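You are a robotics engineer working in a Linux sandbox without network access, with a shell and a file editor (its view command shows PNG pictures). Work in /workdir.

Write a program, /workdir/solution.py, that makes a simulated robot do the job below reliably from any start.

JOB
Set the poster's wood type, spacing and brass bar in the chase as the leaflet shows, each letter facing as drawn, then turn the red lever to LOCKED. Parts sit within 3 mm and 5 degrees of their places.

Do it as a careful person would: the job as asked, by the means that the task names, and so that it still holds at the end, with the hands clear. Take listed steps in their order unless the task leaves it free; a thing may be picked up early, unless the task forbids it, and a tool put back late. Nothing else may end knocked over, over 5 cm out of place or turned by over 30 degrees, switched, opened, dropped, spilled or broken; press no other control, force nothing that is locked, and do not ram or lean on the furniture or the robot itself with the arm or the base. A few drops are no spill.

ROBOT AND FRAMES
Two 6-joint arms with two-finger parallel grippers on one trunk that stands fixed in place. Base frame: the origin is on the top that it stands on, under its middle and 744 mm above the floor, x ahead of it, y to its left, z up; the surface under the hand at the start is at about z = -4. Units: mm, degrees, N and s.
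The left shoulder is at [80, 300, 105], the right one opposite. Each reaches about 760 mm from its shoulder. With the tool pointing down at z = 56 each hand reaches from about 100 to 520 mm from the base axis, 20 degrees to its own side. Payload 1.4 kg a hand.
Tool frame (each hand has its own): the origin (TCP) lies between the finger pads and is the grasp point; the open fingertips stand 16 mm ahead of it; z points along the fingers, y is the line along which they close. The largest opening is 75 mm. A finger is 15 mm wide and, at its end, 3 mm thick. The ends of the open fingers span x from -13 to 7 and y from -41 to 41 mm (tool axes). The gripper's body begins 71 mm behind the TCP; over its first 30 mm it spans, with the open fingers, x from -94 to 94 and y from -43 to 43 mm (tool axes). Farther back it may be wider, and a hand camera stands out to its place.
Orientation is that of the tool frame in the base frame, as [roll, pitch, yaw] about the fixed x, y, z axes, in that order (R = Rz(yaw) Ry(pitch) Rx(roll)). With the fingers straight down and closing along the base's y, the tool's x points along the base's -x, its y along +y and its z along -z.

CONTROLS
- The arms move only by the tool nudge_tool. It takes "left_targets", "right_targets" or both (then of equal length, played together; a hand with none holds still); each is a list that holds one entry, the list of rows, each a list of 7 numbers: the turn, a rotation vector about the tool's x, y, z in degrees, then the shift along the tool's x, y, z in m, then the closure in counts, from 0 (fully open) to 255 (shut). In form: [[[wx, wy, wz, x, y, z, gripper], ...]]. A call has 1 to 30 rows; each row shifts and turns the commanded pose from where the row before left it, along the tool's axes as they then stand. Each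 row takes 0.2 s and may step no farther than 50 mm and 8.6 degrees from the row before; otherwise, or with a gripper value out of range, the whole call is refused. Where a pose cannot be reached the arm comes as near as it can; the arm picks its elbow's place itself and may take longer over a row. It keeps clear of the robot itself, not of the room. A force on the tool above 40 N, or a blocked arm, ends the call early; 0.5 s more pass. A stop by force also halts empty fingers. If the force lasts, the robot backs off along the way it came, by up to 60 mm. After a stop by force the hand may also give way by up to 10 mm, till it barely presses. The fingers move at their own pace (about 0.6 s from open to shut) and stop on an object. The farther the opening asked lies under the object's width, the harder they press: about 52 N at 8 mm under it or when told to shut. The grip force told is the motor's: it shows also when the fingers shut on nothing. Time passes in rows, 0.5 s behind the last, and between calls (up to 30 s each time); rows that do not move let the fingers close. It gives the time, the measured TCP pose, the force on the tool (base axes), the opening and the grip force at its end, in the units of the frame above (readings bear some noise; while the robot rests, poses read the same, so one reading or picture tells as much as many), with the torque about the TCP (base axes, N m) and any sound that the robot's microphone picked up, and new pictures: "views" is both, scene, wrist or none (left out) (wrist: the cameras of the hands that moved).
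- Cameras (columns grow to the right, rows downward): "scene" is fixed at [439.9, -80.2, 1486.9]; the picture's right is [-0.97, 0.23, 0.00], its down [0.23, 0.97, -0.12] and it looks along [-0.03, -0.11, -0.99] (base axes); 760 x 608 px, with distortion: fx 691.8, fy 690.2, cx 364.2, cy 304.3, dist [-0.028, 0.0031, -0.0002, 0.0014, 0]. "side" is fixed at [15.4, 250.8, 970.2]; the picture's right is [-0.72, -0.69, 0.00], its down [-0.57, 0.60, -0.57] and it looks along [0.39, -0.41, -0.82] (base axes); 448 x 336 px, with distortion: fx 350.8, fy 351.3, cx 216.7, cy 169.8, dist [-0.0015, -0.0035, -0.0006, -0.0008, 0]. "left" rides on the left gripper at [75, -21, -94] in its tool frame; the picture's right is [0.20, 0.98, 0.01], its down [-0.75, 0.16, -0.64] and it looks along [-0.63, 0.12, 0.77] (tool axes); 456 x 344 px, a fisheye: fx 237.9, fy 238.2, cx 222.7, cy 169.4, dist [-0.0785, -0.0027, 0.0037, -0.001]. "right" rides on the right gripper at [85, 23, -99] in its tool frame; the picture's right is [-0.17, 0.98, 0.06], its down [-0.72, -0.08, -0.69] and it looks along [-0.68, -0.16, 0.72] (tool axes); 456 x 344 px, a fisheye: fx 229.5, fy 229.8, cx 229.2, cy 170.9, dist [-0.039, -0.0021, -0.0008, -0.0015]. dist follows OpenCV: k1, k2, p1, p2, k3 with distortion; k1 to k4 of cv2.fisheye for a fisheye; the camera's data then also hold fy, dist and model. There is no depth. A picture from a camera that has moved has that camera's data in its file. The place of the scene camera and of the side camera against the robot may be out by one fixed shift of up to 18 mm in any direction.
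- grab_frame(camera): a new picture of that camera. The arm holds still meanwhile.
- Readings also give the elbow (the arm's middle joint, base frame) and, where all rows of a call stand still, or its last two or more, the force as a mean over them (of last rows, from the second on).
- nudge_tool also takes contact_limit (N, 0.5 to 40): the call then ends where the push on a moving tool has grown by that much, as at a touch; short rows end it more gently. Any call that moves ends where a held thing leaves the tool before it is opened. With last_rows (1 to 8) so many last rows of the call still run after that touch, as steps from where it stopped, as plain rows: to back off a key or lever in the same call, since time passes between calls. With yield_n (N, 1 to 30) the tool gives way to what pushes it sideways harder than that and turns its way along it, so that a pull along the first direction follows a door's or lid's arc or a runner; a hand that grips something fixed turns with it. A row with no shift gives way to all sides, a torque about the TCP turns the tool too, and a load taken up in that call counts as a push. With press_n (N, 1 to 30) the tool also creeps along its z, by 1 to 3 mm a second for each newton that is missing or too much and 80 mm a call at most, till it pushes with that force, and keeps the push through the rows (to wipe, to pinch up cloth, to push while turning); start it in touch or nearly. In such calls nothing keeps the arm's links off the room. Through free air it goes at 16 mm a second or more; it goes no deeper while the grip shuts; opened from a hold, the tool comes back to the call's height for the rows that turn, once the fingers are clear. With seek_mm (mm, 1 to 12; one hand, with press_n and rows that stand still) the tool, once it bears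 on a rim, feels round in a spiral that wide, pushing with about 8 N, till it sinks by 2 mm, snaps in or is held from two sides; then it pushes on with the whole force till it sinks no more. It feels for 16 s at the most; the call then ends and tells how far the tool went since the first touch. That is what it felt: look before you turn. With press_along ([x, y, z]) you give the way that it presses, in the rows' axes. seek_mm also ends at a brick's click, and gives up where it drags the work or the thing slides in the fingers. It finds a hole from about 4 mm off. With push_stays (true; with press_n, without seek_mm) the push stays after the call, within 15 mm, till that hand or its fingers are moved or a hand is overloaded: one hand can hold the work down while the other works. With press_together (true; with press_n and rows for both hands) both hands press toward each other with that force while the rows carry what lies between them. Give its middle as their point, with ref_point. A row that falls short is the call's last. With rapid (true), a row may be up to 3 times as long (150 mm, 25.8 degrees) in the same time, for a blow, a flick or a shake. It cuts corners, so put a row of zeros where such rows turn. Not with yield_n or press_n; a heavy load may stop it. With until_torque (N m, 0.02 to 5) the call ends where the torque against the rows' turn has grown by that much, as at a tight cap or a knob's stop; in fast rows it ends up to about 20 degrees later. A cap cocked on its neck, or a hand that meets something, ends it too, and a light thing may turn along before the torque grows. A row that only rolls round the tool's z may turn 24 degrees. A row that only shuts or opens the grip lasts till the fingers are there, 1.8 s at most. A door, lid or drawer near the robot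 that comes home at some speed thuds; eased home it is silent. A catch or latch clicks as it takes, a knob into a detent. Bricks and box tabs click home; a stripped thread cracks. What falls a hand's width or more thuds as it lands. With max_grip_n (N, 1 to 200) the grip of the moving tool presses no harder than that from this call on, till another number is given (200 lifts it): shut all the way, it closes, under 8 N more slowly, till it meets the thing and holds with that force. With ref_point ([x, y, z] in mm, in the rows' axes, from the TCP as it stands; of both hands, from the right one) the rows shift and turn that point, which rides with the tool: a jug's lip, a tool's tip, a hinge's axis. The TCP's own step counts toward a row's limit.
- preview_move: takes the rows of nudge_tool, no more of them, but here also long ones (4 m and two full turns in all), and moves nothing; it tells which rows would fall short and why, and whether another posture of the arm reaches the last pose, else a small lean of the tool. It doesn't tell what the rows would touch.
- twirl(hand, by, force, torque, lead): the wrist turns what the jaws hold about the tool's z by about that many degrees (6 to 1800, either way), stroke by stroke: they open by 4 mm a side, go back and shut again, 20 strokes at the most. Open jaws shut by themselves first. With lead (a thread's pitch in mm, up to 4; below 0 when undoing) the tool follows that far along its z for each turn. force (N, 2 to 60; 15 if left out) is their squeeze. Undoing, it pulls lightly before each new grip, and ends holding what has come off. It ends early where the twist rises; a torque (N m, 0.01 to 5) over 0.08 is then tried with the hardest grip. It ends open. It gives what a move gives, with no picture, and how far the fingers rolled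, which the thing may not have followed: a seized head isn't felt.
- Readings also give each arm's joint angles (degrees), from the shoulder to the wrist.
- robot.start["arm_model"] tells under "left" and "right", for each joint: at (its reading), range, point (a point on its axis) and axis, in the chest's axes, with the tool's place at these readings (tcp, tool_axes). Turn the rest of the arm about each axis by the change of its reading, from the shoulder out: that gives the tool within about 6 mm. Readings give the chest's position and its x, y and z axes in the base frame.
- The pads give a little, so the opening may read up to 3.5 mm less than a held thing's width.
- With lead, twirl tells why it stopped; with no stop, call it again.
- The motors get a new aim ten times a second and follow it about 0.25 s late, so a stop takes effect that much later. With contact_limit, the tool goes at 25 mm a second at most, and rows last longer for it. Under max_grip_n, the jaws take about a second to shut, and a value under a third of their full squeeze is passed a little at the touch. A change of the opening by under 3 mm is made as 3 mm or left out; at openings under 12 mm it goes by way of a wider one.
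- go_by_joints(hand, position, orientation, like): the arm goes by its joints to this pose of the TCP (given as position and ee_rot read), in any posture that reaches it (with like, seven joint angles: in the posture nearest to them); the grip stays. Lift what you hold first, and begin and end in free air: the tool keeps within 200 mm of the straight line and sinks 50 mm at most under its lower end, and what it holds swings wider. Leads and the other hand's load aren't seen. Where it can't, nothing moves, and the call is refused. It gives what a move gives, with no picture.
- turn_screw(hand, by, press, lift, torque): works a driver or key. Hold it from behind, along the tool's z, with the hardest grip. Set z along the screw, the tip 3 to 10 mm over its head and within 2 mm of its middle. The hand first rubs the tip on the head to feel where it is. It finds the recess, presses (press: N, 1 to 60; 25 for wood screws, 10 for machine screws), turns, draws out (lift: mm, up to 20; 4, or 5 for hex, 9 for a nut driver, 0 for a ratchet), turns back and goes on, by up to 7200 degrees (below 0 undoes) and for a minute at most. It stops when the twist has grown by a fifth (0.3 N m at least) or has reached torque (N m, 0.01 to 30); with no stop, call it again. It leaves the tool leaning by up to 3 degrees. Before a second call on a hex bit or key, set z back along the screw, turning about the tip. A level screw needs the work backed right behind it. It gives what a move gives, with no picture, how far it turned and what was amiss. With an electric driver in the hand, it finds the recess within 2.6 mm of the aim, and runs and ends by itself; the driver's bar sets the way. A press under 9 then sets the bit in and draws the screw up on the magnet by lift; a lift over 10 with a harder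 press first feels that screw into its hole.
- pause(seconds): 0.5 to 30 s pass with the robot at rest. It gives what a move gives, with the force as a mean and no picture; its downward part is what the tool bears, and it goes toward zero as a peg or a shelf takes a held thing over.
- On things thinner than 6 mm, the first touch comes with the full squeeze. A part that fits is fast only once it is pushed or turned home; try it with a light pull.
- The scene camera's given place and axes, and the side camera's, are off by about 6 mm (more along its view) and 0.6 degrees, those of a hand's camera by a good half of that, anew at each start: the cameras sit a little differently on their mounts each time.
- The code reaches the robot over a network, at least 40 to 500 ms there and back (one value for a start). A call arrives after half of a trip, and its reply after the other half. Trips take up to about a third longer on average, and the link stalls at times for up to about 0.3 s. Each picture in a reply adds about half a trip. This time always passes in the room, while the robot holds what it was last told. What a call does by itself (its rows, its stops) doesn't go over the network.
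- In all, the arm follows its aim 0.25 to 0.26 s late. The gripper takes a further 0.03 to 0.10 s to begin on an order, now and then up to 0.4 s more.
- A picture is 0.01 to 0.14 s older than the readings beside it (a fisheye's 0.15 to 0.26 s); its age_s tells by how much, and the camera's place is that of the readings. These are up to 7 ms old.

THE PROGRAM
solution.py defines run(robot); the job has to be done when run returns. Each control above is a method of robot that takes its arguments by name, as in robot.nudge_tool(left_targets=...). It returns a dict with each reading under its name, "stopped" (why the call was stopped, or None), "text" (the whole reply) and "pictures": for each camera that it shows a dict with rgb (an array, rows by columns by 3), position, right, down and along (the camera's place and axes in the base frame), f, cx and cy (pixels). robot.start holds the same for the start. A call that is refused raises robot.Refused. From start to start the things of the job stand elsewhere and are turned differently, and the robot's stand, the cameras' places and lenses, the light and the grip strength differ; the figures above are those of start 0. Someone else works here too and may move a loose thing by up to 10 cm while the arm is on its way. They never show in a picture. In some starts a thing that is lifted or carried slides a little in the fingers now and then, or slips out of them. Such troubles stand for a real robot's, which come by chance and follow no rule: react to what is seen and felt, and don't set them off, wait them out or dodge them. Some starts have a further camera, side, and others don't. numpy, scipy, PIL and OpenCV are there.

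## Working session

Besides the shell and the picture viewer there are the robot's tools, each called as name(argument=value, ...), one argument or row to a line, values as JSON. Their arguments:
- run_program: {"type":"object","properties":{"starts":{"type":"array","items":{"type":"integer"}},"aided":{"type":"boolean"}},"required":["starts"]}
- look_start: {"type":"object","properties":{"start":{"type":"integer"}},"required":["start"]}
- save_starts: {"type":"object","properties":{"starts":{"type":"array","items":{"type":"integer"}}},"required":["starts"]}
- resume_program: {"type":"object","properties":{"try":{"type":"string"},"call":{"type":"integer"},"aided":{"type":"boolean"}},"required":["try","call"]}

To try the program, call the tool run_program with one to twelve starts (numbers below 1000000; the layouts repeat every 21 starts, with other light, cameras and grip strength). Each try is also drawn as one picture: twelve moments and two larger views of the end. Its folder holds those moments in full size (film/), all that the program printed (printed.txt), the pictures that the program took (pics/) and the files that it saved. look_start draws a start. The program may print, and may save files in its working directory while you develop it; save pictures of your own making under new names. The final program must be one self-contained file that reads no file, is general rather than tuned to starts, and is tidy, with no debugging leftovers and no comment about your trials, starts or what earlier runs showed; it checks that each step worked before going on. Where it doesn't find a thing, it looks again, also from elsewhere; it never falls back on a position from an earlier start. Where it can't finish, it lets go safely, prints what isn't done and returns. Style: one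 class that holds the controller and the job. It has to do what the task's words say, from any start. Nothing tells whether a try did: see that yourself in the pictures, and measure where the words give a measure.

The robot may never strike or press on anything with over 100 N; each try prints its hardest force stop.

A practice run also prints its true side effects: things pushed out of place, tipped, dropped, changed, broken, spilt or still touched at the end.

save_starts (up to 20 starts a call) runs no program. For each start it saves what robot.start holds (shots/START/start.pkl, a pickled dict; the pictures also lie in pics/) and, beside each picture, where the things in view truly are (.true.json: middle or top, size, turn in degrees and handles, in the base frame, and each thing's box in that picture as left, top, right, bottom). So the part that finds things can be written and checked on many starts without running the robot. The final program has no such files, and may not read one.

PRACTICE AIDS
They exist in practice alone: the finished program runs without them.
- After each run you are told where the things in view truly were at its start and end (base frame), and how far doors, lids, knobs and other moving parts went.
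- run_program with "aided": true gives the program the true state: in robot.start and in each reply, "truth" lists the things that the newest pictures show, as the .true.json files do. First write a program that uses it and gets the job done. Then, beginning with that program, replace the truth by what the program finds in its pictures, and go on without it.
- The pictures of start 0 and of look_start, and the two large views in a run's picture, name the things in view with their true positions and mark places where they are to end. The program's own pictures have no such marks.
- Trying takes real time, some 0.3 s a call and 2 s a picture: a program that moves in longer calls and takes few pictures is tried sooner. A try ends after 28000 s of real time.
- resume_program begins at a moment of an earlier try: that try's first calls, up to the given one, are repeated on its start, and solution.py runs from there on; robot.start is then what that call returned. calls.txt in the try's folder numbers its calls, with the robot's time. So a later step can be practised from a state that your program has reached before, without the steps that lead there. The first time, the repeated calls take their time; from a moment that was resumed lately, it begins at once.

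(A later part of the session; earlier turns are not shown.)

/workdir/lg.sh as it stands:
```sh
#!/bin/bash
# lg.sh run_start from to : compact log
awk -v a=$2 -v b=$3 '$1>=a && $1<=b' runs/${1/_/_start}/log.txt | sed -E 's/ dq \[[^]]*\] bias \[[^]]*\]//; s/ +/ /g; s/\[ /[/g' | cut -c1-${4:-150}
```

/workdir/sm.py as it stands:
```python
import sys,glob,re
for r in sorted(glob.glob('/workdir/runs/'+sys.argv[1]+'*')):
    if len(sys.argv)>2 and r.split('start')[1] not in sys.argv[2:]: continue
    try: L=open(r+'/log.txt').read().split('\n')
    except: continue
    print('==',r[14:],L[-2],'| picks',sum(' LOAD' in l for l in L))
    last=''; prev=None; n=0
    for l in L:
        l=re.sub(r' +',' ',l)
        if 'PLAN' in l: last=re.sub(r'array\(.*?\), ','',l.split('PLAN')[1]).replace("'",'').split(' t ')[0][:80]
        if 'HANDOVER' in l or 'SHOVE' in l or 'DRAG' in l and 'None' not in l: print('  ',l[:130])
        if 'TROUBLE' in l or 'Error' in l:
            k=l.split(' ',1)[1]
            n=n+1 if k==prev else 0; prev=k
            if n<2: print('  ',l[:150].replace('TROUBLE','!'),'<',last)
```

run_program(
  starts=[308,119,312,313,314,315,316,317,318,319,320,321],
)

```text
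start 308: the program ran to its end; ended at 1491 s after 933 calls; force stops 0; side effects: none; picture: runs/036_start308/film.png
truly, at the start (base frame, mm): poster letter p middle [300.0, -453.0, 11.0], turned 38.0 degrees; poster letter r middle [205.0, 267.0, 11.0], turned 1.0 degrees; poster letter i middle [489.0, 141.0, 11.0], turned 109.0 degrees; poster letter n middle [86.0, -43.0, 11.0], turned -173.0 degrees; poster letter t middle [137.0, 36.0, 11.0], turned -128.0 degrees; narrow spacing block middle [403.0, -290.0, 7.0], turned 89.0 degrees; reglet strip middle [165.0, -295.0, 7.0], turned 64.0 degrees; poster letter f middle [303.0, 57.0, 11.0], turned -33.0 degrees; poster letter a middle [212.0, -500.0, 11.0], turned 74.0 degrees; poster letter i middle [120.0, -411.0, 11.0], turned -109.0 degrees; poster letter r middle [78.0, 49.0, 11.0], turned 167.0 degrees; wide spacing block middle [268.0, 165.0, 7.0], turned 95.0 degrees; reglet strip middle [461.0, -272.0, 7.0], turned -104.0 degrees; poster letter m middle [275.0, -272.0, 11.0], turned -92.0 degrees; poster letter a middle [311.0, 322.0, 11.0], turned -172.0 degrees; poster letter y middle [433.0, -492.0, 11.0], turned -135.0 degrees
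truly, at the end (base frame, mm): poster letter p middle [300.0, -453.0, 11.0], turned 38.0 degrees; poster letter r middle [205.0, 267.0, 11.0], turned 1.0 degrees; poster letter i middle [407.0, -109.0, 17.0], turned 84.0 degrees; poster letter n middle [408.0, -83.0, 17.0], turned -96.0 degrees; poster letter t middle [409.0, -50.0, 17.0], turned -96.0 degrees; narrow spacing block middle [412.0, -133.0, 12.0], turned 68.0 degrees; reglet strip middle [165.0, -295.0, 7.0], turned 64.0 degrees; poster letter f middle [303.0, 57.0, 11.0], turned -33.0 degrees; poster letter a middle [212.0, -500.0, 11.0], turned 74.0 degrees; poster letter i middle [120.0, -411.0, 11.0], turned -109.0 degrees; poster letter r middle [376.0, -271.0, 11.0], turned -6.0 degrees; wide spacing block middle [268.0, 165.0, 7.0], turned 95.0 degrees; reglet strip middle [461.0, -272.0, 7.0], turned -104.0 degrees; poster letter m middle [275.0, -272.0, 11.0], turned -92.0 degrees; poster letter a middle [311.0, 322.0, 11.0], turned -172.0 degrees; poster letter y middle [433.0, -492.0, 11.0], turned -135.0 degrees
Stopped: the R does not go down. Not set: narrow, T, N, I, R, P, reglet, F, A, I, R, wide, reglet, 9, narrow, Y, A, M, bar. The lever is not locked.

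start 119: the program ran to its end; ended at 1766 s after 1095 calls; force stops 0; side effects: none; picture: runs/036_start119/film.png
truly, at the start (base frame, mm): poster letter p middle [300.0, -453.0, 11.0], turned 38.0 degrees; poster letter r middle [205.0, 267.0, 11.0], turned 1.0 degrees; poster letter i middle [489.0, 141.0, 11.0], turned 109.0 degrees; poster letter n middle [86.0, -43.0, 11.0], turned -173.0 degrees; poster letter t middle [137.0, 36.0, 11.0], turned -128.0 degrees; narrow spacing block middle [403.0, -290.0, 7.0], turned 89.0 degrees; reglet strip middle [165.0, -295.0, 7.0], turned 64.0 degrees; poster letter f middle [303.0, 57.0, 11.0], turned -33.0 degrees; poster letter a middle [212.0, -500.0, 11.0], turned 74.0 degrees; poster letter i middle [120.0, -411.0, 11.0], turned -109.0 degrees; poster letter r middle [78.0, 49.0, 11.0], turned 167.0 degrees; wide spacing block middle [268.0, 165.0, 7.0], turned 95.0 degrees; reglet strip middle [461.0, -272.0, 7.0], turned -104.0 degrees; poster letter m middle [275.0, -272.0, 11.0], turned -92.0 degrees; poster letter a middle [311.0, 322.0, 11.0], turned -172.0 degrees; poster letter y middle [433.0, -492.0, 11.0], turned -135.0 degrees
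truly, at the end (base frame, mm): poster letter p middle [413.0, -166.0, 17.0], turned -96.0 degrees; poster letter r middle [416.0, -135.0, 17.0], turned -96.0 degrees; poster letter i middle [418.0, -111.0, 17.0], turned 84.0 degrees; poster letter n middle [421.0, -86.0, 17.0], turned -96.0 degrees; poster letter t middle [424.0, -52.0, 17.0], turned -96.0 degrees; narrow spacing block middle [426.0, -27.0, 12.0], turned 84.0 degrees; reglet strip middle [377.0, -270.0, 7.0], turned 145.0 degrees; poster letter f middle [303.0, 57.0, 11.0], turned -33.0 degrees; poster letter a middle [212.0, -500.0, 11.0], turned 74.0 degrees; poster letter i middle [120.0, -411.0, 11.0], turned -109.0 degrees; poster letter r middle [159.0, -5.0, 21.0], turned 68.0 degrees; wide spacing block middle [268.0, 165.0, 7.0], turned 95.0 degrees; reglet strip middle [390.0, -97.0, 12.0], turned -96.0 degrees; poster letter m middle [275.0, -272.0, 11.0], turned -92.0 degrees; poster letter a middle [311.0, 322.0, 11.0], turned -172.0 degrees; poster letter y middle [433.0, -492.0, 11.0], turned -135.0 degrees
Stopped: the reglet does not go down. Not set: reglet, F, A, I, R, wide, reglet, 9, narrow, Y, A, M, bar. The lever is not locked.

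start 312: the program ran to its end; ended at 1663 s after 934 calls; force stops 0; side effects: none; picture: runs/036_start312/film.png
truly, at the start (base frame, mm): poster letter p middle [203.0, -135.0, 4.0], turned -23.0 degrees; poster letter r middle [69.0, 99.0, 4.0], turned -26.0 degrees; poster letter i middle [171.0, 336.0, 4.0], turned 39.0 degrees; poster letter n middle [330.0, 326.0, 4.0], turned -70.0 degrees; poster letter t middle [230.0, -55.0, 4.0], turned 64.0 degrees; narrow spacing block middle [362.0, 230.0, 0.0], turned 132.0 degrees; reglet strip middle [420.0, 366.0, 0.0], turned 92.0 degrees; poster letter f middle [368.0, 487.0, 4.0], turned -43.0 degrees; poster letter a middle [311.0, 249.0, 4.0], turned 107.0 degrees; poster letter i middle [80.0, -70.0, 4.0], turned 84.0 degrees; poster letter r middle [337.0, -98.0, 4.0], turned 106.0 degrees; wide spacing block middle [261.0, -229.0, 0.0], turned 38.0 degrees; reglet strip middle [226.0, -381.0, 0.0], turned -178.0 degrees; poster letter m middle [237.0, 351.0, 4.0], turned 88.0 degrees; poster letter a middle [195.0, -206.0, 4.0], turned -23.0 degrees; poster letter y middle [127.0, 149.0, 4.0], turned -74.0 degrees
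truly, at the end (base frame, mm): poster letter p middle [387.0, 30.0, 9.0], turned -93.0 degrees; poster letter r middle [338.0, 106.0, 9.0], turned -93.0 degrees; poster letter i middle [390.0, 80.0, 9.0], turned -93.0 degrees; poster letter n middle [391.0, 104.0, 9.0], turned 87.0 degrees; poster letter t middle [392.0, 133.0, 9.0], turned -93.0 degrees; narrow spacing block middle [286.0, 137.0, 5.0], turned 87.0 degrees; reglet strip middle [364.0, 92.0, 5.0], turned -93.0 degrees; poster letter f middle [334.0, 31.0, 9.0], turned -93.0 degrees; poster letter a middle [335.0, 59.0, 9.0], turned -93.0 degrees; poster letter i middle [336.0, 83.0, 9.0], turned 87.0 degrees; poster letter r middle [388.0, 59.0, 9.0], turned -93.0 degrees; wide spacing block middle [340.0, 144.0, 5.0], turned 87.0 degrees; reglet strip middle [310.0, 95.0, 5.0], turned -93.0 degrees; poster letter m middle [281.0, 42.0, 9.0], turned -93.0 degrees; poster letter a middle [283.0, 80.0, 9.0], turned -93.0 degrees; poster letter y middle [284.0, 113.0, 9.0], turned -93.0 degrees

start 313: the program ran to its end; ended at 1680 s after 1127 calls; force stops 0; side effects: none; picture: runs/036_start313/film.png
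truly, at the start (base frame, mm): poster letter p middle [309.0, 335.0, 5.0], turned -122.0 degrees; poster letter r middle [311.0, -427.0, 5.0], turned -146.0 degrees; poster letter i middle [150.0, -54.0, 5.0], turned 93.0 degrees; poster letter n middle [436.0, 275.0, 5.0], turned 125.0 degrees; poster letter t middle [491.0, -256.0, 5.0], turned -127.0 degrees; narrow spacing block middle [421.0, -145.0, 1.0], turned -108.0 degrees; reglet strip middle [399.0, 387.0, 1.0], turned 178.0 degrees; poster letter f middle [254.0, -314.0, 5.0], turned 92.0 degrees; poster letter a middle [289.0, -112.0, 5.0], turned -64.0 degrees; poster letter i middle [231.0, 378.0, 5.0], turned -115.0 degrees; poster letter r middle [347.0, 193.0, 5.0], turned 10.0 degrees; wide spacing block middle [159.0, 24.0, 1.0], turned -86.0 degrees; reglet strip middle [361.0, -340.0, 1.0], turned 16.0 degrees; poster letter m middle [355.0, -176.0, 5.0], turned 56.0 degrees; poster letter a middle [86.0, -140.0, 5.0], turned 104.0 degrees; poster letter y middle [201.0, -370.0, 5.0], turned 7.0 degrees
truly, at the end (base frame, mm): poster letter p middle [436.0, -24.0, 10.0], turned -86.0 degrees; poster letter r middle [381.0, 42.0, 10.0], turned -86.0 degrees; poster letter i middle [433.0, 23.0, 10.0], turned 94.0 degrees; poster letter n middle [432.0, 46.0, 10.0], turned 94.0 degrees; poster letter t middle [430.0, 74.0, 10.0], turned -86.0 degrees; narrow spacing block middle [328.0, 65.0, 6.0], turned -86.0 degrees; reglet strip middle [407.0, 32.0, 6.0], turned 94.0 degrees; poster letter f middle [385.0, -30.0, 10.0], turned -86.0 degrees; poster letter a middle [384.0, -3.0, 10.0], turned -86.0 degrees; poster letter i middle [382.0, 21.0, 10.0], turned 94.0 degrees; poster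 letter r middle [435.0, 2.0, 10.0], turned -86.0 degrees; wide spacing block middle [378.0, 78.0, 6.0], turned -86.0 degrees; reglet strip middle [356.0, 27.0, 6.0], turned 94.0 degrees; poster letter m middle [334.0, -24.0, 10.0], turned -86.0 degrees; poster letter a middle [331.0, 11.0, 10.0], turned -86.0 degrees; poster letter y middle [329.0, 42.0, 10.0], turned -86.0 degrees

start 314: the program ran to its end; ended at 1564 s after 1031 calls; force stops 0; side effects: none; picture: runs/036_start314/film.png
truly, at the start (base frame, mm): poster letter p middle [239.0, 31.0, 10.0], turned 129.0 degrees; poster letter r middle [143.0, 380.0, 10.0], turned -155.0 degrees; poster letter i middle [139.0, 445.0, 10.0], turned -170.0 degrees; poster letter n middle [292.0, 73.0, 10.0], turned -115.0 degrees; poster letter t middle [447.0, -173.0, 10.0], turned -140.0 degrees; narrow spacing block middle [389.0, 458.0, 6.0], turned -15.0 degrees; reglet strip middle [318.0, 390.0, 6.0], turned 155.0 degrees; poster letter f middle [307.0, 601.0, 10.0], turned 36.0 degrees; poster letter a middle [52.0, 103.0, 10.0], turned 48.0 degrees; poster letter i middle [230.0, -244.0, 10.0], turned 38.0 degrees; poster letter r middle [373.0, 566.0, 10.0], turned -133.0 degrees; wide spacing block middle [-9.0, -108.0, 6.0], turned -2.0 degrees; reglet strip middle [220.0, -172.0, 6.0], turned -25.0 degrees; poster letter m middle [223.0, -55.0, 10.0], turned -97.0 degrees; poster letter a middle [230.0, 532.0, 10.0], turned 94.0 degrees; poster letter y middle [461.0, 453.0, 10.0], turned 156.0 degrees
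truly, at the end (base frame, mm): poster letter p middle [419.0, 144.0, 15.0], turned -95.0 degrees; poster letter r middle [421.0, 175.0, 15.0], turned -95.0 degrees; poster letter i middle [424.0, 199.0, 15.0], turned 85.0 degrees; poster letter n middle [426.0, 224.0, 15.0], turned 85.0 degrees; poster letter t middle [429.0, 257.0, 15.0], turned -95.0 degrees; narrow spacing block middle [312.0, 266.0, 11.0], turned -95.0 degrees; reglet strip middle [395.0, 212.0, 11.0], turned -95.0 degrees; poster letter f middle [360.0, 147.0, 15.0], turned -95.0 degrees; poster letter a middle [306.0, 204.0, 15.0], turned -95.0 degrees; poster letter i middle [365.0, 205.0, 15.0], turned -95.0 degrees; poster letter r middle [367.0, 230.0, 15.0], turned -95.0 degrees; wide spacing block middle [371.0, 271.0, 11.0], turned -95.0 degrees; reglet strip middle [337.0, 218.0, 11.0], turned 85.0 degrees; poster letter m middle [302.0, 162.0, 15.0], turned -95.0 degrees; poster letter a middle [363.0, 179.0, 15.0], turned -95.0 degrees; poster letter y middle [309.0, 240.0, 15.0], turned -95.0 degrees

start 315: the program ran to its end; ended at 1243 s after 742 calls; force stops 0; side effects: none; picture: runs/036_start315/film.png
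truly, at the start (base frame, mm): poster letter p middle [569.0, -585.0, 8.0], turned -178.0 degrees; poster letter r middle [349.0, 126.0, 8.0], turned -49.0 degrees; poster letter i middle [199.0, -48.0, 8.0], turned 46.0 degrees; poster letter n middle [587.0, -511.0, 8.0], turned -57.0 degrees; poster letter t middle [326.0, -387.0, 8.0], turned 172.0 degrees; narrow spacing block middle [466.0, 90.0, 4.0], turned 88.0 degrees; reglet strip middle [376.0, -614.0, 4.0], turned -130.0 degrees; poster letter f middle [301.0, 171.0, 8.0], turned 124.0 degrees; poster letter a middle [303.0, -45.0, 8.0], turned -178.0 degrees; poster letter i middle [141.0, -281.0, 8.0], turned -63.0 degrees; poster letter r middle [128.0, -483.0, 8.0], turned 111.0 degrees; wide spacing block middle [126.0, -18.0, 4.0], turned 0.0 degrees; reglet strip middle [380.0, -496.0, 4.0], turned 178.0 degrees; poster letter m middle [264.0, -391.0, 8.0], turned -76.0 degrees; poster letter a middle [220.0, -712.0, 8.0], turned 159.0 degrees; poster letter y middle [222.0, 56.0, 8.0], turned -136.0 degrees
truly, at the end (base frame, mm): poster letter p middle [463.0, -294.0, 14.0], turned -84.0 degrees; poster letter r middle [395.0, -220.0, 14.0], turned -84.0 degrees; poster letter i middle [457.0, -239.0, 14.0], turned -84.0 degrees; poster letter n middle [454.0, -213.0, 14.0], turned 96.0 degrees; poster letter t middle [451.0, -180.0, 14.0], turned -84.0 degrees; narrow spacing block middle [448.0, -155.0, 9.0], turned -84.0 degrees; reglet strip middle [367.0, -236.0, 9.0], turned 96.0 degrees; poster letter f middle [404.0, -302.0, 14.0], turned -84.0 degrees; poster letter a middle [401.0, -271.0, 14.0], turned -84.0 degrees; poster letter i middle [398.0, -244.0, 14.0], turned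 96.0 degrees; poster letter r middle [460.0, -263.0, 14.0], turned -84.0 degrees; wide spacing block middle [391.0, -178.0, 9.0], turned 96.0 degrees; reglet strip middle [426.0, -231.0, 9.0], turned -84.0 degrees; poster letter m middle [344.0, -298.0, 14.0], turned -84.0 degrees; poster letter a middle [339.0, -256.0, 14.0], turned -84.0 degrees; poster letter y middle [336.0, -221.0, 14.0], turned -84.0 degrees

start 316: the program ran to its end; ended at 1621 s after 1113 calls; force stops 0; side effects: none; picture: runs/036_start316/film.png
truly, at the start (base frame, mm): poster letter p middle [390.0, -94.0, 2.0], turned -100.0 degrees; poster letter r middle [336.0, 200.0, 2.0], turned -78.0 degrees; poster letter i middle [455.0, -106.0, 2.0], turned -17.0 degrees; poster letter n middle [426.0, -559.0, 2.0], turned -166.0 degrees; poster letter t middle [226.0, 179.0, 2.0], turned 156.0 degrees; narrow spacing block middle [37.0, -127.0, -2.0], turned 74.0 degrees; reglet strip middle [337.0, 129.0, -2.0], turned 18.0 degrees; poster letter f middle [294.0, -486.0, 2.0], turned -144.0 degrees; poster letter a middle [192.0, 63.0, 2.0], turned 22.0 degrees; poster letter i middle [122.0, -379.0, 2.0], turned -128.0 degrees; poster letter r middle [323.0, -416.0, 2.0], turned -86.0 degrees; wide spacing block middle [221.0, -669.0, -2.0], turned 135.0 degrees; reglet strip middle [246.0, -589.0, -2.0], turned -4.0 degrees; poster letter m middle [412.0, -441.0, 2.0], turned -65.0 degrees; poster letter a middle [420.0, -379.0, 2.0], turned -87.0 degrees; poster letter y middle [332.0, -43.0, 2.0], turned -29.0 degrees
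truly, at the end (base frame, mm): poster letter p middle [384.0, -286.0, 7.0], turned -89.0 degrees; poster letter r middle [329.0, -213.0, 7.0], turned -89.0 degrees; poster letter i middle [384.0, -236.0, 7.0], turned 91.0 degrees; poster letter n middle [383.0, -212.0, 7.0], turned 91.0 degrees; poster letter t middle [383.0, -182.0, 7.0], turned -89.0 degrees; narrow spacing block middle [383.0, -158.0, 3.0], turned -89.0 degrees; reglet strip middle [356.0, -226.0, 3.0], turned -89.0 degrees; poster letter f middle [330.0, -289.0, 7.0], turned -89.0 degrees; poster letter a middle [275.0, -242.0, 7.0], turned -89.0 degrees; poster letter i middle [329.0, -235.0, 7.0], turned 91.0 degrees; poster letter r middle [384.0, -258.0, 7.0], turned -89.0 degrees; wide spacing block middle [329.0, -175.0, 3.0], turned -89.0 degrees; reglet strip middle [302.0, -226.0, 3.0], turned 91.0 degrees; poster letter m middle [276.0, -280.0, 7.0], turned -89.0 degrees; poster letter a middle [330.0, -260.0, 7.0], turned -89.0 degrees; poster letter y middle [275.0, -209.0, 7.0], turned -89.0 degrees

start 317: the program ran to its end; ended at 1246 s after 819 calls; force stops 0; side effects: none; picture: runs/036_start317/film.png
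truly, at the start (base frame, mm): poster letter p middle [366.0, -21.0, 3.0], turned -17.0 degrees; poster letter r middle [254.0, -19.0, 3.0], turned 5.0 degrees; poster letter i middle [149.0, 443.0, 3.0], turned 165.0 degrees; poster letter n middle [82.0, -42.0, 3.0], turned 162.0 degrees; poster letter t middle [440.0, 325.0, 3.0], turned -166.0 degrees; narrow spacing block middle [425.0, 64.0, -1.0], turned -137.0 degrees; reglet strip middle [447.0, 439.0, -1.0], turned -90.0 degrees; poster letter f middle [127.0, 192.0, 3.0], turned -110.0 degrees; poster letter a middle [305.0, -265.0, 3.0], turned 49.0 degrees; poster letter i middle [320.0, 327.0, 3.0], turned 178.0 degrees; poster letter r middle [499.0, 410.0, 3.0], turned -179.0 degrees; wide spacing block middle [341.0, 54.0, -1.0], turned 166.0 degrees; reglet strip middle [218.0, -139.0, -1.0], turned -151.0 degrees; poster letter m middle [336.0, 430.0, 3.0], turned 10.0 degrees; poster letter a middle [249.0, 47.0, 3.0], turned -125.0 degrees; poster letter y middle [305.0, 544.0, 3.0], turned 133.0 degrees
truly, at the end (base frame, mm): poster letter p middle [407.0, 136.0, 8.0], turned -93.0 degrees; poster letter r middle [408.0, 164.0, 8.0], turned -93.0 degrees; poster letter i middle [356.0, 189.0, 8.0], turned -93.0 degrees; poster letter n middle [411.0, 209.0, 8.0], turned -93.0 degrees; poster letter t middle [412.0, 239.0, 8.0], turned -93.0 degrees; narrow spacing block middle [413.0, 261.0, 4.0], turned 87.0 degrees; reglet strip middle [383.0, 198.0, 4.0], turned 87.0 degrees; poster letter f middle [354.0, 136.0, 8.0], turned -93.0 degrees; poster letter a middle [303.0, 186.0, 8.0], turned -93.0 degrees; poster letter i middle [409.0, 186.0, 8.0], turned 87.0 degrees; poster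 letter r middle [357.0, 211.0, 8.0], turned -93.0 degrees; wide spacing block middle [359.0, 249.0, 4.0], turned -93.0 degrees; reglet strip middle [330.0, 200.0, 4.0], turned 87.0 degrees; poster letter m middle [301.0, 148.0, 8.0], turned -93.0 degrees; poster letter a middle [355.0, 165.0, 8.0], turned -93.0 degrees; poster letter y middle [304.0, 218.0, 8.0], turned -93.0 degrees

start 318: the program ran to its end; ended at 1604 s after 874 calls; force stops 0; side effects: none; picture: runs/036_start318/film.png
truly, at the start (base frame, mm): poster letter p middle [327.0, 50.0, 10.0], turned -123.0 degrees; poster letter r middle [245.0, -391.0, 10.0], turned -173.0 degrees; poster letter i middle [347.0, -24.0, 10.0], turned 101.0 degrees; poster letter n middle [394.0, -682.0, 10.0], turned 35.0 degrees; poster letter t middle [314.0, 172.0, 10.0], turned -19.0 degrees; narrow spacing block middle [86.0, -495.0, 5.0], turned -48.0 degrees; reglet strip middle [227.0, -16.0, 5.0], turned 102.0 degrees; poster letter f middle [160.0, -150.0, 10.0], turned -73.0 degrees; poster letter a middle [384.0, -592.0, 10.0], turned -46.0 degrees; poster letter i middle [203.0, -554.0, 10.0], turned -33.0 degrees; poster letter r middle [343.0, -496.0, 10.0], turned -100.0 degrees; wide spacing block middle [431.0, 43.0, 5.0], turned 160.0 degrees; reglet strip middle [447.0, -494.0, 5.0], turned 90.0 degrees; poster letter m middle [378.0, -389.0, 10.0], turned -119.0 degrees; poster letter a middle [410.0, 137.0, 10.0], turned -151.0 degrees; poster letter y middle [103.0, 57.0, 10.0], turned 163.0 degrees
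truly, at the end (base frame, mm): poster letter p middle [467.0, -261.0, 15.0], turned -83.0 degrees; poster letter r middle [464.0, -231.0, 15.0], turned -83.0 degrees; poster letter i middle [461.0, -207.0, 15.0], turned -83.0 degrees; poster letter n middle [458.0, -181.0, 15.0], turned -83.0 degrees; poster letter t middle [454.0, -149.0, 15.0], turned -83.0 degrees; narrow spacing block middle [339.0, -164.0, 10.0], turned -83.0 degrees; reglet strip middle [431.0, -199.0, 10.0], turned -83.0 degrees; poster letter f middle [409.0, -269.0, 15.0], turned -83.0 degrees; poster letter a middle [346.0, -226.0, 15.0], turned -83.0 degrees; poster letter i middle [403.0, -212.0, 15.0], turned 97.0 degrees; poster letter r middle [400.0, -189.0, 15.0], turned -83.0 degrees; wide spacing block middle [395.0, -147.0, 10.0], turned 97.0 degrees; reglet strip middle [373.0, -205.0, 10.0], turned -83.0 degrees; poster letter m middle [350.0, -267.0, 15.0], turned -83.0 degrees; poster letter a middle [406.0, -238.0, 15.0], turned -83.0 degrees; poster letter y middle [342.0, -190.0, 15.0], turned -83.0 degrees

start 319: the program ran to its end; ended at 1520 s after 933 calls; force stops 0; side effects: none; picture: runs/036_start319/film.png
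truly, at the start (base frame, mm): poster letter p middle [184.0, -107.0, 2.0], turned 44.0 degrees; poster letter r middle [120.0, -447.0, 2.0], turned 87.0 degrees; poster letter i middle [151.0, 105.0, 2.0], turned -137.0 degrees; poster letter n middle [301.0, -719.0, 2.0], turned -141.0 degrees; poster letter t middle [372.0, 59.0, 2.0], turned -180.0 degrees; narrow spacing block middle [164.0, -518.0, -2.0], turned -164.0 degrees; reglet strip middle [450.0, -62.0, -2.0], turned -98.0 degrees; poster letter f middle [117.0, -217.0, 2.0], turned -23.0 degrees; poster letter a middle [240.0, -461.0, 2.0], turned 80.0 degrees; poster letter i middle [367.0, 169.0, 2.0], turned -130.0 degrees; poster letter r middle [275.0, -110.0, 2.0], turned 44.0 degrees; wide spacing block middle [132.0, -598.0, -2.0], turned 34.0 degrees; reglet strip middle [353.0, -492.0, -2.0], turned 3.0 degrees; poster letter m middle [348.0, -436.0, 2.0], turned 16.0 degrees; poster letter a middle [127.0, -364.0, 2.0], turned 22.0 degrees; poster letter y middle [260.0, -396.0, 2.0], turned -80.0 degrees
truly, at the end (base frame, mm): poster letter p middle [411.0, -320.0, 7.0], turned -89.0 degrees; poster letter r middle [358.0, -251.0, 7.0], turned -89.0 degrees; poster letter i middle [410.0, -272.0, 7.0], turned 91.0 degrees; poster letter n middle [410.0, -249.0, 7.0], turned 91.0 degrees; poster letter t middle [409.0, -221.0, 7.0], turned -89.0 degrees; narrow spacing block middle [408.0, -199.0, 3.0], turned 91.0 degrees; reglet strip middle [333.0, -264.0, 3.0], turned 91.0 degrees; poster letter f middle [360.0, -323.0, 7.0], turned -89.0 degrees; poster letter a middle [359.0, -295.0, 7.0], turned -89.0 degrees; poster letter i middle [359.0, -272.0, 7.0], turned 91.0 degrees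; poster letter r middle [411.0, -293.0, 7.0], turned -89.0 degrees; wide spacing block middle [357.0, -214.0, 3.0], turned -89.0 degrees; reglet strip middle [384.0, -263.0, 3.0], turned -89.0 degrees; poster letter m middle [309.0, -316.0, 7.0], turned -89.0 degrees; poster letter a middle [308.0, -280.0, 7.0], turned -89.0 degrees; poster letter y middle [307.0, -249.0, 7.0], turned -89.0 degrees

start 320: the program ran to its end; ended at 1631 s after 1384 calls; force stops 0; side effects: none; picture: runs/036_start320/film.png
truly, at the start (base frame, mm): poster letter p middle [96.0, -7.0, 11.0], turned 169.0 degrees; poster letter r middle [491.0, -328.0, 11.0], turned 8.0 degrees; poster letter i middle [396.0, -188.0, 11.0], turned -10.0 degrees; poster letter n middle [326.0, -281.0, 11.0], turned 63.0 degrees; poster letter t middle [267.0, -251.0, 11.0], turned 164.0 degrees; narrow spacing block middle [333.0, -196.0, 7.0], turned -168.0 degrees; reglet strip middle [267.0, -496.0, 7.0], turned -61.0 degrees; poster letter f middle [370.0, 145.0, 11.0], turned 136.0 degrees; poster letter a middle [397.0, -325.0, 11.0], turned -65.0 degrees; poster letter i middle [184.0, 66.0, 11.0], turned 150.0 degrees; poster letter r middle [220.0, 246.0, 11.0], turned 46.0 degrees; wide spacing block middle [210.0, 168.0, 7.0], turned 178.0 degrees; reglet strip middle [340.0, -479.0, 7.0], turned 96.0 degrees; poster letter m middle [314.0, -339.0, 11.0], turned 47.0 degrees; poster letter a middle [191.0, 332.0, 11.0], turned -161.0 degrees; poster letter y middle [37.0, 132.0, 11.0], turned -148.0 degrees
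truly, at the end (base frame, mm): poster letter p middle [414.0, -99.0, 16.0], turned -83.0 degrees; poster letter r middle [352.0, -33.0, 16.0], turned -83.0 degrees; poster letter i middle [408.0, -49.0, 16.0], turned 97.0 degrees; poster letter n middle [405.0, -26.0, 16.0], turned 97.0 degrees; poster letter t middle [402.0, 4.0, 16.0], turned -83.0 degrees; narrow spacing block middle [399.0, 27.0, 12.0], turned -83.0 degrees; reglet strip middle [327.0, -49.0, 12.0], turned 97.0 degrees; poster letter f middle [361.0, -107.0, 16.0], turned -83.0 degrees; poster letter a middle [357.0, -79.0, 16.0], turned -83.0 degrees; poster letter i middle [354.0, -55.0, 16.0], turned 97.0 degrees; poster letter r middle [411.0, -71.0, 16.0], turned -83.0 degrees; wide spacing block middle [347.0, 5.0, 12.0], turned 97.0 degrees; reglet strip middle [380.0, -42.0, 12.0], turned -83.0 degrees; poster letter m middle [306.0, -105.0, 16.0], turned -83.0 degrees; poster letter a middle [302.0, -68.0, 16.0], turned -83.0 degrees; poster letter y middle [298.0, -35.0, 16.0], turned -83.0 degrees

start 321: the program ran to its end; ended at 1428 s after 800 calls; force stops 0; side effects: none; picture: runs/036_start321/film.png
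truly, at the start (base frame, mm): poster letter p middle [100.0, 172.0, 10.0], turned 147.0 degrees; poster letter r middle [273.0, 59.0, 10.0], turned 38.0 degrees; poster letter i middle [210.0, -317.0, 10.0], turned -29.0 degrees; poster letter n middle [258.0, -555.0, 10.0], turned 43.0 degrees; poster letter t middle [103.0, 98.0, 10.0], turned 53.0 degrees; narrow spacing block middle [123.0, -123.0, 5.0], turned -176.0 degrees; reglet strip middle [423.0, 98.0, 5.0], turned -87.0 degrees; poster letter f middle [359.0, -310.0, 10.0], turned -79.0 degrees; poster letter a middle [402.0, 233.0, 10.0], turned 170.0 degrees; poster letter i middle [94.0, -67.0, 10.0], turned -56.0 degrees; poster letter r middle [296.0, -386.0, 10.0], turned 150.0 degrees; wide spacing block middle [203.0, 245.0, 5.0], turned -108.0 degrees; reglet strip middle [144.0, -571.0, 5.0], turned -86.0 degrees; poster letter m middle [155.0, -297.0, 10.0], turned -3.0 degrees; poster letter a middle [318.0, -522.0, 10.0], turned 148.0 degrees; poster letter y middle [345.0, 4.0, 10.0], turned 88.0 degrees
truly, at the end (base frame, mm): poster letter p middle [422.0, -229.0, 15.0], turned -91.0 degrees; poster letter r middle [423.0, -198.0, 15.0], turned -91.0 degrees; poster letter i middle [423.0, -174.0, 15.0], turned 89.0 degrees; poster letter n middle [424.0, -147.0, 15.0], turned -91.0 degrees; poster letter t middle [424.0, -114.0, 15.0], turned -91.0 degrees; narrow spacing block middle [425.0, -88.0, 11.0], turned 89.0 degrees; reglet strip middle [394.0, -161.0, 11.0], turned 89.0 degrees; poster letter f middle [362.0, -229.0, 15.0], turned -91.0 degrees; poster letter a middle [304.0, -177.0, 15.0], turned -91.0 degrees; poster letter i middle [364.0, -171.0, 15.0], turned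 89.0 degrees; poster letter r middle [364.0, -147.0, 15.0], turned -91.0 degrees; wide spacing block middle [365.0, -105.0, 11.0], turned 89.0 degrees; reglet strip middle [334.0, -160.0, 11.0], turned 89.0 degrees; poster letter m middle [303.0, -218.0, 15.0], turned -91.0 degrees; poster letter a middle [363.0, -198.0, 15.0], turned -91.0 degrees; poster letter y middle [305.0, -141.0, 15.0], turned -91.0 degrees
```

```bash
cd /workdir && python3 sm.py 036 | cut -c1-210
```

```text
== 036_start119 1095 time 1893 in calls 1429 sim 1766.2 | picks 46
   295 ! stopped in row 8 (right hand): the held thing left the tool; the commanded pose is now the measured one <  R (-252.8 113.5 6.5 y172.4 t0.0) (right, 2, 0, 0, 0.0, False) 1.4s
   437 ! the R does not lie as it seemed to <  R (-169.5 69.5 6.5 y79.7 t0.0) (right, 1, 0, 0, 0.0, (75.0 -175.0 6.5 y180.0 t0
   552 ! stopped in row 2 (right hand): the held thing left the tool; the commanded pose is now the measured one <  reglet (158.0 -166.7 2.1 y80.9 t0.0) (right, 0, 0, 0, 0.0, False) 0.2s
   600 ! something is in the right hand's way <  reglet (-133.3 -218.2 2.1 y69.3 t0.0) (right, 0, 0, -28, 6.0, False) 18.7s
   630 ! the reglet does not go down <  reglet (78.6 -175.9 2.1 y149.9 t0.0) (right, 2, 0, 0, 0.0, False) 0.1s
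   660 ! the reglet does not go down <  reglet (73.4 -174.6 2.1 y149.9 t0.0) (right, 2, 0, 0, 0.0, False) 0.2s
== 036_start308 933 time 1671 in calls 1200 sim 1491.4 | picks 39
   65 ! stopped in row 7 (right hand): the held thing left the tool; the commanded pose is now the measured one <  narrow (100.2 -188.7 2.1 y92.2 t0.0) (right, 0, 0, 0, 0.0, False) 1.1s
   86 ! the rolled narrow lies on another side <  rolled narrow (108.9 193.1 3.5 y73.9 t0.0) (left, 3, 0, 10, 1.0, (100.0 325.0 3
   97 ! stopped in row 6 (left hand): the held thing left the tool; the commanded pose is now the measured one <  narrow (108.9 193.1 2.1 y78.3 t0.0) (left, 0, 0, 20, 2.8, False) 0.4s
   116 ! the rolled narrow lies on another side <  rolled narrow (102.6 189.9 3.5 y73.6 t0.0) (left, 3, 0, 10, 1.0, (100.0 325.0 3
   400 ! stopped in row 7 (right hand): the held thing left the tool; the commanded pose is now the measured one <  R (-251.1 113.3 6.5 y172.1 t0.0) (right, 2, 0, 0, 0.0, False) 1.9s
   427 ! the R has slid too far in the fingers <  R (-219.8 108.8 6.5 y108.1 t0.0) (right, 0, 0, -10, 1.0, False) 14.2s
   454 ! the R does not go down <  R (74.2 -173.6 6.5 y-0.1 t0.0) (right, 0, 0, -10, 1.0, False) 0.7s
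   475 ! the R has slid too far in the fingers <  R (74.0 -176.3 6.5 y0.0 t0.0) (right, 0, 0, -10, 1.0, False) 0.8s
   503 ! the R does not go down <  R (76.7 -174.7 6.5 y-0.2 t0.0) (right, 0, 0, -10, 1.0, False) 0.5s
   531 ! something is in the right hand's way <  R (74.5 -175.3 6.5 y-0.1 t0.0) (right, 0, 0, -10, 1.0, False) 0.3s
   558 ! something is in the right hand's way <  R (75.4 -176.2 6.5 y-0.3 t0.0) (right, 0, 0, -10, 1.0, False) 0.3s
   669 ! the R does not go down <  R (73.1 -176.4 6.5 y-0.0 t0.0) (right, 0, 0, -10, 1.0, False) 0.4s
   697 ! something is in the right hand's way <  R (74.9 -176.3 6.5 y-0.1 t0.0) (right, 0, 0, -10, 1.0, False) 0.4s
   726 ! the R does not go down <  R (75.1 -176.7 6.5 y-0.3 t0.0) (right, 0, 0, -10, 1.0, False) 0.3s
   753 ! something is in the right hand's way <  R (75.2 -176.5 6.5 y-0.1 t0.0) (right, 0, 0, -10, 1.0, False) 0.4s
   780 ! something is in the right hand's way <  R (73.0 -176.1 6.5 y-0.0 t0.0) (right, 0, 0, -10, 1.0, False) 0.6s
   918 ! the R does not go down <  R (74.4 -176.7 6.5 y-0.1 t0.0) (right, 0, 0, -10, 1.0, False) 0.3s
== 036_start312 934 time 1603 in calls 1251 sim 1662.9 | picks 19
   57 ! the narrow is not where it was <  narrow (55.2 137.8 1.9 y134.3 t0.0) (left, 2, 0, 0, 0.0, False) 0.9s
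== 036_start313 1127 time 1652 in calls 1270 sim 1680.4 | picks 24
   493 ! the reglet does not lie as it seemed to <  reglet (-8.4 -365.9 1.8 y12.7 t0.0) (right, 0, 0, 0, 0.6, False) 0.1s
== 036_start314 1031 time 1561 in calls 1231 sim 1564.3 | picks 23
   395 ! something is in the left hand's way <  A (-260.4 -141.0 6.5 y53.4 t0.0) (left, 2, 0, 10, 1.0, False) 13.9s
== 036_start315 742 time 1357 in calls 1023 sim 1242.9 | picks 21
   111 DRAG N (199.9 -294.7 6.6 y116.4 t0.0) ('right', 3, -12, 36, array([-60., 15., 0.])) 2.3s
   127 ! the N does not lie as it seemed to <  N (140.5 -277.2 6.6 y116.9 t0.0) (right, 2, 0, 20, 2.8, False) 0.2s
   335 SHOVE I (-215.7 -22.2 6.6 y110.9 t0.0) ('right', array([ 84.3 , 15.13, -58.41]), '(-225.4 3.8 13.7 y87.8 t23.7)', array([ 23.6
== 036_start316 1113 time 1705 in calls 1238 sim 1620.5 | picks 23
== 036_start317 819 time 1364 in calls 1017 sim 1245.5 | picks 21
   105 ! the N is not where it was <  N (-225.2 -253.0 5.9 y162.6 t0.0) (left, 2, 0, -10, 1.0, False) 8.1s
== 036_start318 874 time 1601 in calls 1252 sim 1603.8 | picks 23
== 036_start319 933 time 1531 in calls 1182 sim 1519.4 | picks 21
   301 SHOVE F (-201.3 51.9 5.7 y-23.1 t0.0) ('left', array([ 43.05, -527.65, -58.62]), '(-205.7 9.6 14.8 y-64.8 t36.4)', array([15.2
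   727 SHOVE A (-196.7 -94.9 5.7 y19.4 t0.0) ('right', array([ 50.37, -74.31, -60.46]), '(-193.0 -54.5 13.8 y41.8 t30.8)', array([ 3.
== 036_start320 1384 time 1641 in calls 1252 sim 1631.4 | picks 23
   454 DRAG F (75.9 184.7 5.9 y129.0 t0.0) ('left', 1, 0, 0, array([-45., 0., 0.])) 3.9s
== 036_start321 800 time 1491 in calls 1136 sim 1427.4 | picks 22
   128 ! the I is not where it was <  I (-109.5 -160.6 6.6 y154.0 t0.0) (right, 2, 0, 0, 0.0, False) 0.4s
```

```bash
cd /workdir && export OMP_NUM_THREADS=1 && cat t_i.py && ./lg.sh 036_308 50 430 170 | grep -vE " mv |edges|refit" | cut -c1-200
```

```text
from lib import *
from PIL import Image
import sys
run=sys.argv[1].replace('_','_start'); ims=[]
for i in map(int,sys.argv[2:]):
    d,arm,v=state(run,i); im=show(v,d.loose,1,False); text(im,str(i),(5,15),(255,0,0)); ims.append(im)
while len(ims)%3: ims.append(ims[0]*0)
Image.fromarray(np.vstack([np.hstack(ims[k:k+3]) for k in range(0,len(ims),3)])).save('v/a.png')
50 look 14 left
50 cal left 7 [-12. 17.38 -5.01] [0.62 -0.3 0.06 0.03 0.12 0.02 -1.24 -0.06 -0.19 0.01 -0.22 -0.02] 1.1257
55 look 15 scene
55 take_in 19 gone new bar(38.8 240.2 2.1 y100.7 t0.0) P(16.4 -361.4 6.5 y45.1 t0.0) reglet(-132.9 -218.3 2.1 y69.2 t0.0) reglet(157.7 -167.6 2.1 y81.3 t0.0) Y(151.7 -387
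55 PLAN narrow (100.2 -188.7 2.1 y92.2 t0.0) ('right', 0, 0, 0, '0.0', array([0.5 , 0. , 13.76]), False) 1.1s t 140.4
59 look 16 right
59 take_in 19 gone new
59 INSPECT narrow (100.2 -188.7 2.1 y95.1 t0.0) fix [-3.88 2.72 1.02]
65 TROUBLE stopped in row 7 (right hand): the held thing left the tool; the commanded pose is now the measured one
72 look 17 scene
72 take_in 18 gone bar(38.8 240.2 2.1 y100.7 t0.0) P(16.4 -361.4 6.5 y45.1 t0.0) reglet(-132.9 -218.3 2.1 y69.2 t0.0) reglet(157.7 -167.6 2.1 y81.3 t0.0) Y(151.7 -387.4 6
72 PLAN rolled narrow (108.9 193.1 3.5 y73.9 t0.0) ('left', 3, 0, 10, '1.0', array([1.1 , -0. , 13.39]), '(100.0 325.0 3.5 y-0.0 t0.0)') 0.4s t 204.2
75 look 18 left
75 take_in 18 gone new
75 INSPECT rolled narrow (108.9 193.1 3.5 y78.3 t0.0) fix [1.96 -3.79 -2.35]
86 TROUBLE the rolled narrow lies on another side
89 PLAN narrow (108.9 193.1 2.1 y78.3 t0.0) ('left', 0, 0, 20, '2.8', array([2.47, 0. , 15.4 ]), False) 0.4s t 260.3
92 look 19 left
92 take_in 18 gone new
92 INSPECT narrow (108.9 193.1 2.1 y78.2 t0.0) fix [0.07 -3.89 -0.02]
97 TROUBLE stopped in row 6 (left hand): the held thing left the tool; the commanded pose is now the measured one
103 look 20 scene
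103 take_in 18 gone bar(38.9 240.2 2.1 y100.8 t0.0) P(16.4 -361.3 6.5 y45.3 t0.0) reglet(-132.9 -218.2 2.1 y69.2 t0.0) reglet(157.7 -167.4 2.1 y81.3 t0.0) Y(151.7 -387.3 
103 PLAN rolled narrow (102.6 189.9 3.5 y73.6 t0.0) ('left', 3, 0, 10, '1.0', array([1.1 , -0. , 13.39]), '(100.0 325.0 3.5 y-0.0 t0.0)') 0.4s t 281.4
106 look 21 left
106 take_in 18 gone new
106 INSPECT rolled narrow (102.6 189.9 3.5 y76.2 t0.0) fix [2.42 -3.3 -3.44]
116 TROUBLE the rolled narrow lies on another side
119 PLAN narrow (102.6 189.9 2.1 y76.2 t0.0) ('left', 0, 0, 20, '2.8', array([2.47, 0. , 15.4 ]), False) 0.5s t 336.9
122 look 22 left
122 take_in 18 gone new
122 INSPECT narrow (102.6 189.9 2.1 y76.3 t0.0) fix [-1.01 -3.99 2.86]
131 look 23 left
131 LOAD narrow [0. 0. 0. 0. 0. 0.] w -0.8
136 DOWN narrow [-0.21 -0.53 -3.06] [-0.04 0. 0.02]
140 look 24 left
153 PLAN T (-192.0 105.8 6.5 y-121.8 t0.0) ('right', 2, 0, 0, '0.0', array([0.5 , 0. , 14.94]), False) 10.3s t 387.8
156 look 25 right
156 take_in 17 gone new
156 INSPECT T (-192.0 105.8 6.5 y-122.3 t0.0) fix [2.14 -3.03 0.75]
169 look 26 right
169 LOAD T [0. 0. 0. 0. 0. 0.] w -0.8
174 DOWN T [0.49 -3.45 -1.38] [-0.81 0.15 0.02]
178 look 27 right
310 PLAN N (-234.6 22.4 6.5 y11.1 t0.0) ('left', 0, 0, 0, '0.0', array([0.5 , 0. , 14.94]), '(-75.0 175.0 6.5 y-0.0 t0.0)') 44.9s t 495.6
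314 look 28 left
314 take_in 16 gone new
314 INSPECT N (-234.6 22.4 6.5 y13.5 t0.0) fix [1.52 -2.36 3.87]
323 look 29 left
323 LOAD N [0. 0. 0. 0. 0. 0.] w -0.8
325 DOWN N [-1.05 -0.04 -4.96] [-0.14 0.13 0.17]
328 PLAN N (-76.3 175.3 6.5 y0.2 t0.0) ('right', 0, 0, 0, '0.0', array([0.5 , 0. , 14.94]), False) 0.5s t 528.7
334 look 30 right
334 take_in 16 gone new
334 INSPECT N (-74.4 173.8 6.5 y0.0 t0.0) fix [-0.33 -0.2 5.52]
341 look 31 right
341 LOAD N [0. 0. 0. 0. 0. 0.] w -0.5
345 DOWN N [0.94 -0.88 -3.05] [-0.43 0.19 0.02]
349 look 32 right
349 PLAN I (145.4 243.2 6.5 y114.6 t0.0) ('left', 2, 0, 10, '1.0', array([1.55, 0. , 15.94]), '(-75.0 175.0 6.5 y150.0 t0.0)') 1.0s t 571.3
355 look 33 left
355 take_in 15 gone new
355 INSPECT I (145.4 243.2 6.5 y114.4 t0.0) fix [-1.96 -4.96 -0.62]
364 look 34 left
364 LOAD I [0. 0. 0. 0. 0. 0.] w -0.8
366 DOWN I [2.06 -0.63 -1.26] [-0.09 -0.14 -0.13]
369 PLAN I (-76.6 176.6 6.5 y149.9 t0.0) ('right', 0, 0, 0, '0.0', array([0.5 , 0. , 14.94]), False) 0.3s t 613.3
375 look 35 right
375 take_in 15 gone new
375 INSPECT I (-76.6 176.6 6.5 y150.2 t0.0) fix [-0.82 0.92 0.8 ]
383 look 36 right
383 LOAD I [0. 0. 0. 0. 0. 0.] w -0.8
386 DOWN I [0.25 -0.14 -2.15] [0.12 -0.1 -0.06]
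390 look 37 right
392 PLAN R (-251.1 113.3 6.5 y172.1 t0.0) ('right', 2, 0, 0, '0.0', array([0.5 , 0. , 14.94]), False) 1.9s t 659.5
395 look 38 right
395 take_in 14 gone new
395 INSPECT R (-251.1 113.3 6.5 y172.9 t0.0) fix [1.11 -2.35 3.9 ]
400 TROUBLE stopped in row 7 (right hand): the held thing left the tool; the commanded pose is now the measured one
407 look 39 scene
407 take_in 14 gone bar(43.8 243.5 2.1 y101.4 t0.0) reglet(-133.0 -218.4 2.1 y69.1 t0.0) P(16.4 -361.3 6.5 y44.9 t0.0) reglet(157.7 -167.3 2.1 y81.3 t0.0) Y(151.7 -387.3 
416 PLAN R (-219.8 108.8 6.5 y108.1 t0.0) ('right', 0, 0, -10, '1.0', array([-0.45, 0. , 15.38]), False) 14.2s t 714.8
419 look 40 right
419 take_in 14 gone new
419 INSPECT R (-219.8 108.8 6.5 y107.8 t0.0) fix [1.89 -1.87 2.45]
427 look 41 right
427 SLID R [2.49 0. -0.32 0. 4.17 0. ] w -0.8
427 TROUBLE the R has slid too far in the fingers
```

```bash
cd /workdir && ./lg.sh 036_119 285 635 400 | grep -vE " mv |edges|refit" | sed -E 's/(take_in [0-9]+) gone.{120,}(new.{0,0})/\1 .../' | cut -c1-130 | awk '$1<330 || $1>425'; ./lg.sh 036_119 548 552 | grep mv;  ./lg.sh 036_119 293 295 | grep mv; ./lg.sh 036_308 61 65 | grep mv
```

```text
286 PLAN R (-252.8 113.5 6.5 y172.4 t0.0) ('right', 2, 0, 0, '0.0', array([0.5 , 0. , 14.94]), False) 1.4s t 470.4
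289 look 32 right
289 take_in 14 gone new
289 INSPECT R (-252.8 113.5 6.5 y172.1 t0.0) fix [0.62 0.5 4.39]
295 TROUBLE stopped in row 8 (right hand): the held thing left the tool; the commanded pose is now the measured one
301 look 33 scene
301 take_in 14 gone bar(37.9 240.4 2.1 y100.5 t0.0) reglet(158.0 -166.8 2.1 y81.0 t0.0) P(15.0 -361.3 6.5 y43.8 t0.0) Y(151.2 -387
432 PLAN R (-169.5 69.5 6.5 y79.7 t0.0) ('right', 1, 0, 0, '0.0', array([0.5 , 0. , 14.94]), '(75.0 -175.0 6.5 y180.0 t0.0)') 43.1
437 look 34 right
437 take_in 14 gone new
437 INSPECT P (-164.1 69.1 6.5 y84.3 t0.0) fix [1.54 -0.06 -3.8 ]
437 TROUBLE the R does not lie as it seemed to
448 PLAN R (-148.4 340.1 6.5 y6.2 t0.0) ('left', 0, 0, 0, '0.0', array([0.5 , 0. , 14.94]), '(-100.0 150.0 6.5 y-0.0 t0.0)') 13.0s
451 look 35 left
451 take_in 14 gone new
451 INSPECT R (-148.4 340.1 6.5 y7.3 t0.0) fix [-3.33 -4.98 3.12]
458 look 36 left
458 LOAD R [0. 0. 0. 0. 0. 0.] w -0.6
460 DOWN R [-0.51 0.74 -3.29] [0.37 0.14 0.04]
463 PLAN R (-100.7 151.3 6.5 y0.0 t0.0) ('right', 2, 0, 0, '0.0', array([0.5 , 0. , 14.94]), False) 0.4s t 626.2
470 look 37 right
470 take_in 14 gone new
470 INSPECT R (-103.7 150.7 6.5 y0.2 t0.0) fix [0.28 -1.29 4.27]
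477 look 38 right
477 LOAD R [0. 0. 0. 0. 0. 0.] w -0.6
481 DOWN R [-2.22 0.65 -0.3 ] [0.17 0.64 0.01]
485 look 39 right
485 PLAN P (14.9 -361.3 6.5 y43.8 t0.0) ('right', 0, 0, 0, '0.0', array([0.5 , 0. , 14.94]), False) 0.2s t 676.4
488 look 40 right
488 take_in 13 gone new
488 INSPECT P (14.9 -361.3 6.5 y45.0 t0.0) fix [-2.03 3.93 1.11]
495 look 41 right
495 LOAD P [0. 0. 0. 0. 0. 0.] w -0.6
500 DOWN P [-1.68 -2.15 -0.93] [-0.46 0.68 -0.05]
504 look 42 right
511 PUSHED narrow 0.1 z 4.3
516 PUSHED T -0.1 z 4.4
521 PUSHED N -0.2 z 4.8
526 PUSHED I -0.1 z 4.8
531 PUSHED R -0.2 z 4.3
536 PUSHED P -0.2 z 3.8
540 look 43 right
540 PLAN reglet (158.0 -166.7 2.1 y80.9 t0.0) ('right', 0, 0, 0, '0.0', array([0.5 , 0. , 13.75]), False) 0.2s t 770.3
543 look 44 right
543 take_in 12 gone new
543 INSPECT reglet (158.0 -166.7 2.1 y80.6 t0.0) fix [-0.47 2.33 -5.33]
550 look 45 right
550 LOAD reglet [0. 0. 0. 0. 0. 0.] w -0.9
552 TROUBLE stopped in row 2 (right hand): the held thing left the tool; the commanded pose is now the measured one
560 look 46 scene
560 take_in 11 ... bar(37.9 240.3 2.1 y100.5 t0.0) Y(151.1 -387.2 6.5 y-129.5 t0.0) A(-67.2 -415.5 6.5 y
582 PLAN reglet (-133.3 -218.2 2.1 y69.3 t0.0) ('right', 0, 0, -28, '6.0', array([29.17, 0. , 30.63]), False) 18.7s t 839.5
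585 look 47 right
585 take_in 11 gone new
585 INSPECT reglet (-133.3 -218.2 2.1 y69.2 t0.0) fix [0.36 3.64 -0.25]
594 look 48 right
594 LOAD reglet [0. 0. 0. 0. 0. 0.] w -0.9
600 TROUBLE something is in the right hand's way
606 look 49 right
606 LOAD reglet [0. 0. 0. 0. 0. 0.] w -0.9
608 DOWN reglet [-3.39 -0.53 0.12] [0.24 1.23 -0.27]
611 PLAN reglet (78.6 -175.9 2.1 y149.9 t0.0) ('right', 2, 0, 0, '0.0', array([0.5 , 0. , 13.75]), False) 0.1s t 907.3
614 look 50 right
614 take_in 11 gone new
614 INSPECT reglet (78.6 -175.9 2.1 y149.8 t0.0) fix [1.45 -0.24 0.22]
621 look 51 right
621 LOAD reglet [0. 0. 0. 0. 0. 0.] w -0.9
630 TROUBLE the reglet does not go down
549 mv r 9 (42.7 50.7 60.9 y89.9 t7.0) [0.69 -0.49 -1.51] e77 w 12.6 [-2.2, -1.5, -0.6] head pan, tilt: [-9.9, 60.6]
550 mv r 2 T (41.9 51.8 61.2 y90.0 t7.0) [-0.81 1.12 0.28] e77 w 12.6 [0.4, 0.3, 0.5] head pan, tilt: [-9.9, 60.6]
551 mv r 6 (54.9 7.6 53.4 y90.0 t6.6) [-0.47 -0.35 -0.95] e85 w 12.6 [2.3, 2.5, 0.7] head pan, tilt: [-9.9, 60.6]
552 mv r 2 (56.2 7.4 40.0 y89.9 t7.0) [0.08 0.35 2.22] e88 w 0.0 [-0.3, 0.0, 1.8] stopped in row 2 (right hand): the held thing left the tool; the com
293 mv r 6 (-250.7 112.7 67.8 y-8.1 t0.4) [2.18 0. -0.8 ] e98 w 44.4 [-0.6, -2.0, -2.0] head pan, tilt: [-9.9, 60.6]
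295 mv r 21 (-160.2 65.7 77.9 y28.0 t2.6) [-158.11 114.86 9.36] e99 w 0.0 [-0.3, 0.9, -0.9] stopped in row 8 (right hand): the held thing left the too
61 mv r 3 (99.8 -189.2 15.1 y95.1 t0.1) [-0.26 -1. -0.69] e106 w 61.0 [0.5, 0.4, 0.7] 
62 mv r 3 T (99.6 -189.8 14.5 y95.0 t0.2) [-0.23 -0.63 -0.69] e106 w 44.5 [-1.0, 0.1, 2.1] 
63 mv r 6 (99.1 -190.6 60.4 y95.0 t0.2) [-0.57 -0.84 -1.92] e98 w 44.5 [0.0, 0.8, -1.0] 
65 mv r 7 (60.4 -20.9 60.9 y90.5 t0.1) [1.55 -4.37 -1.4 ] e84 w 0.0 [-1.9, -1.8, -0.5] stopped in row 7 (right hand): the held thing left the tool; th
```

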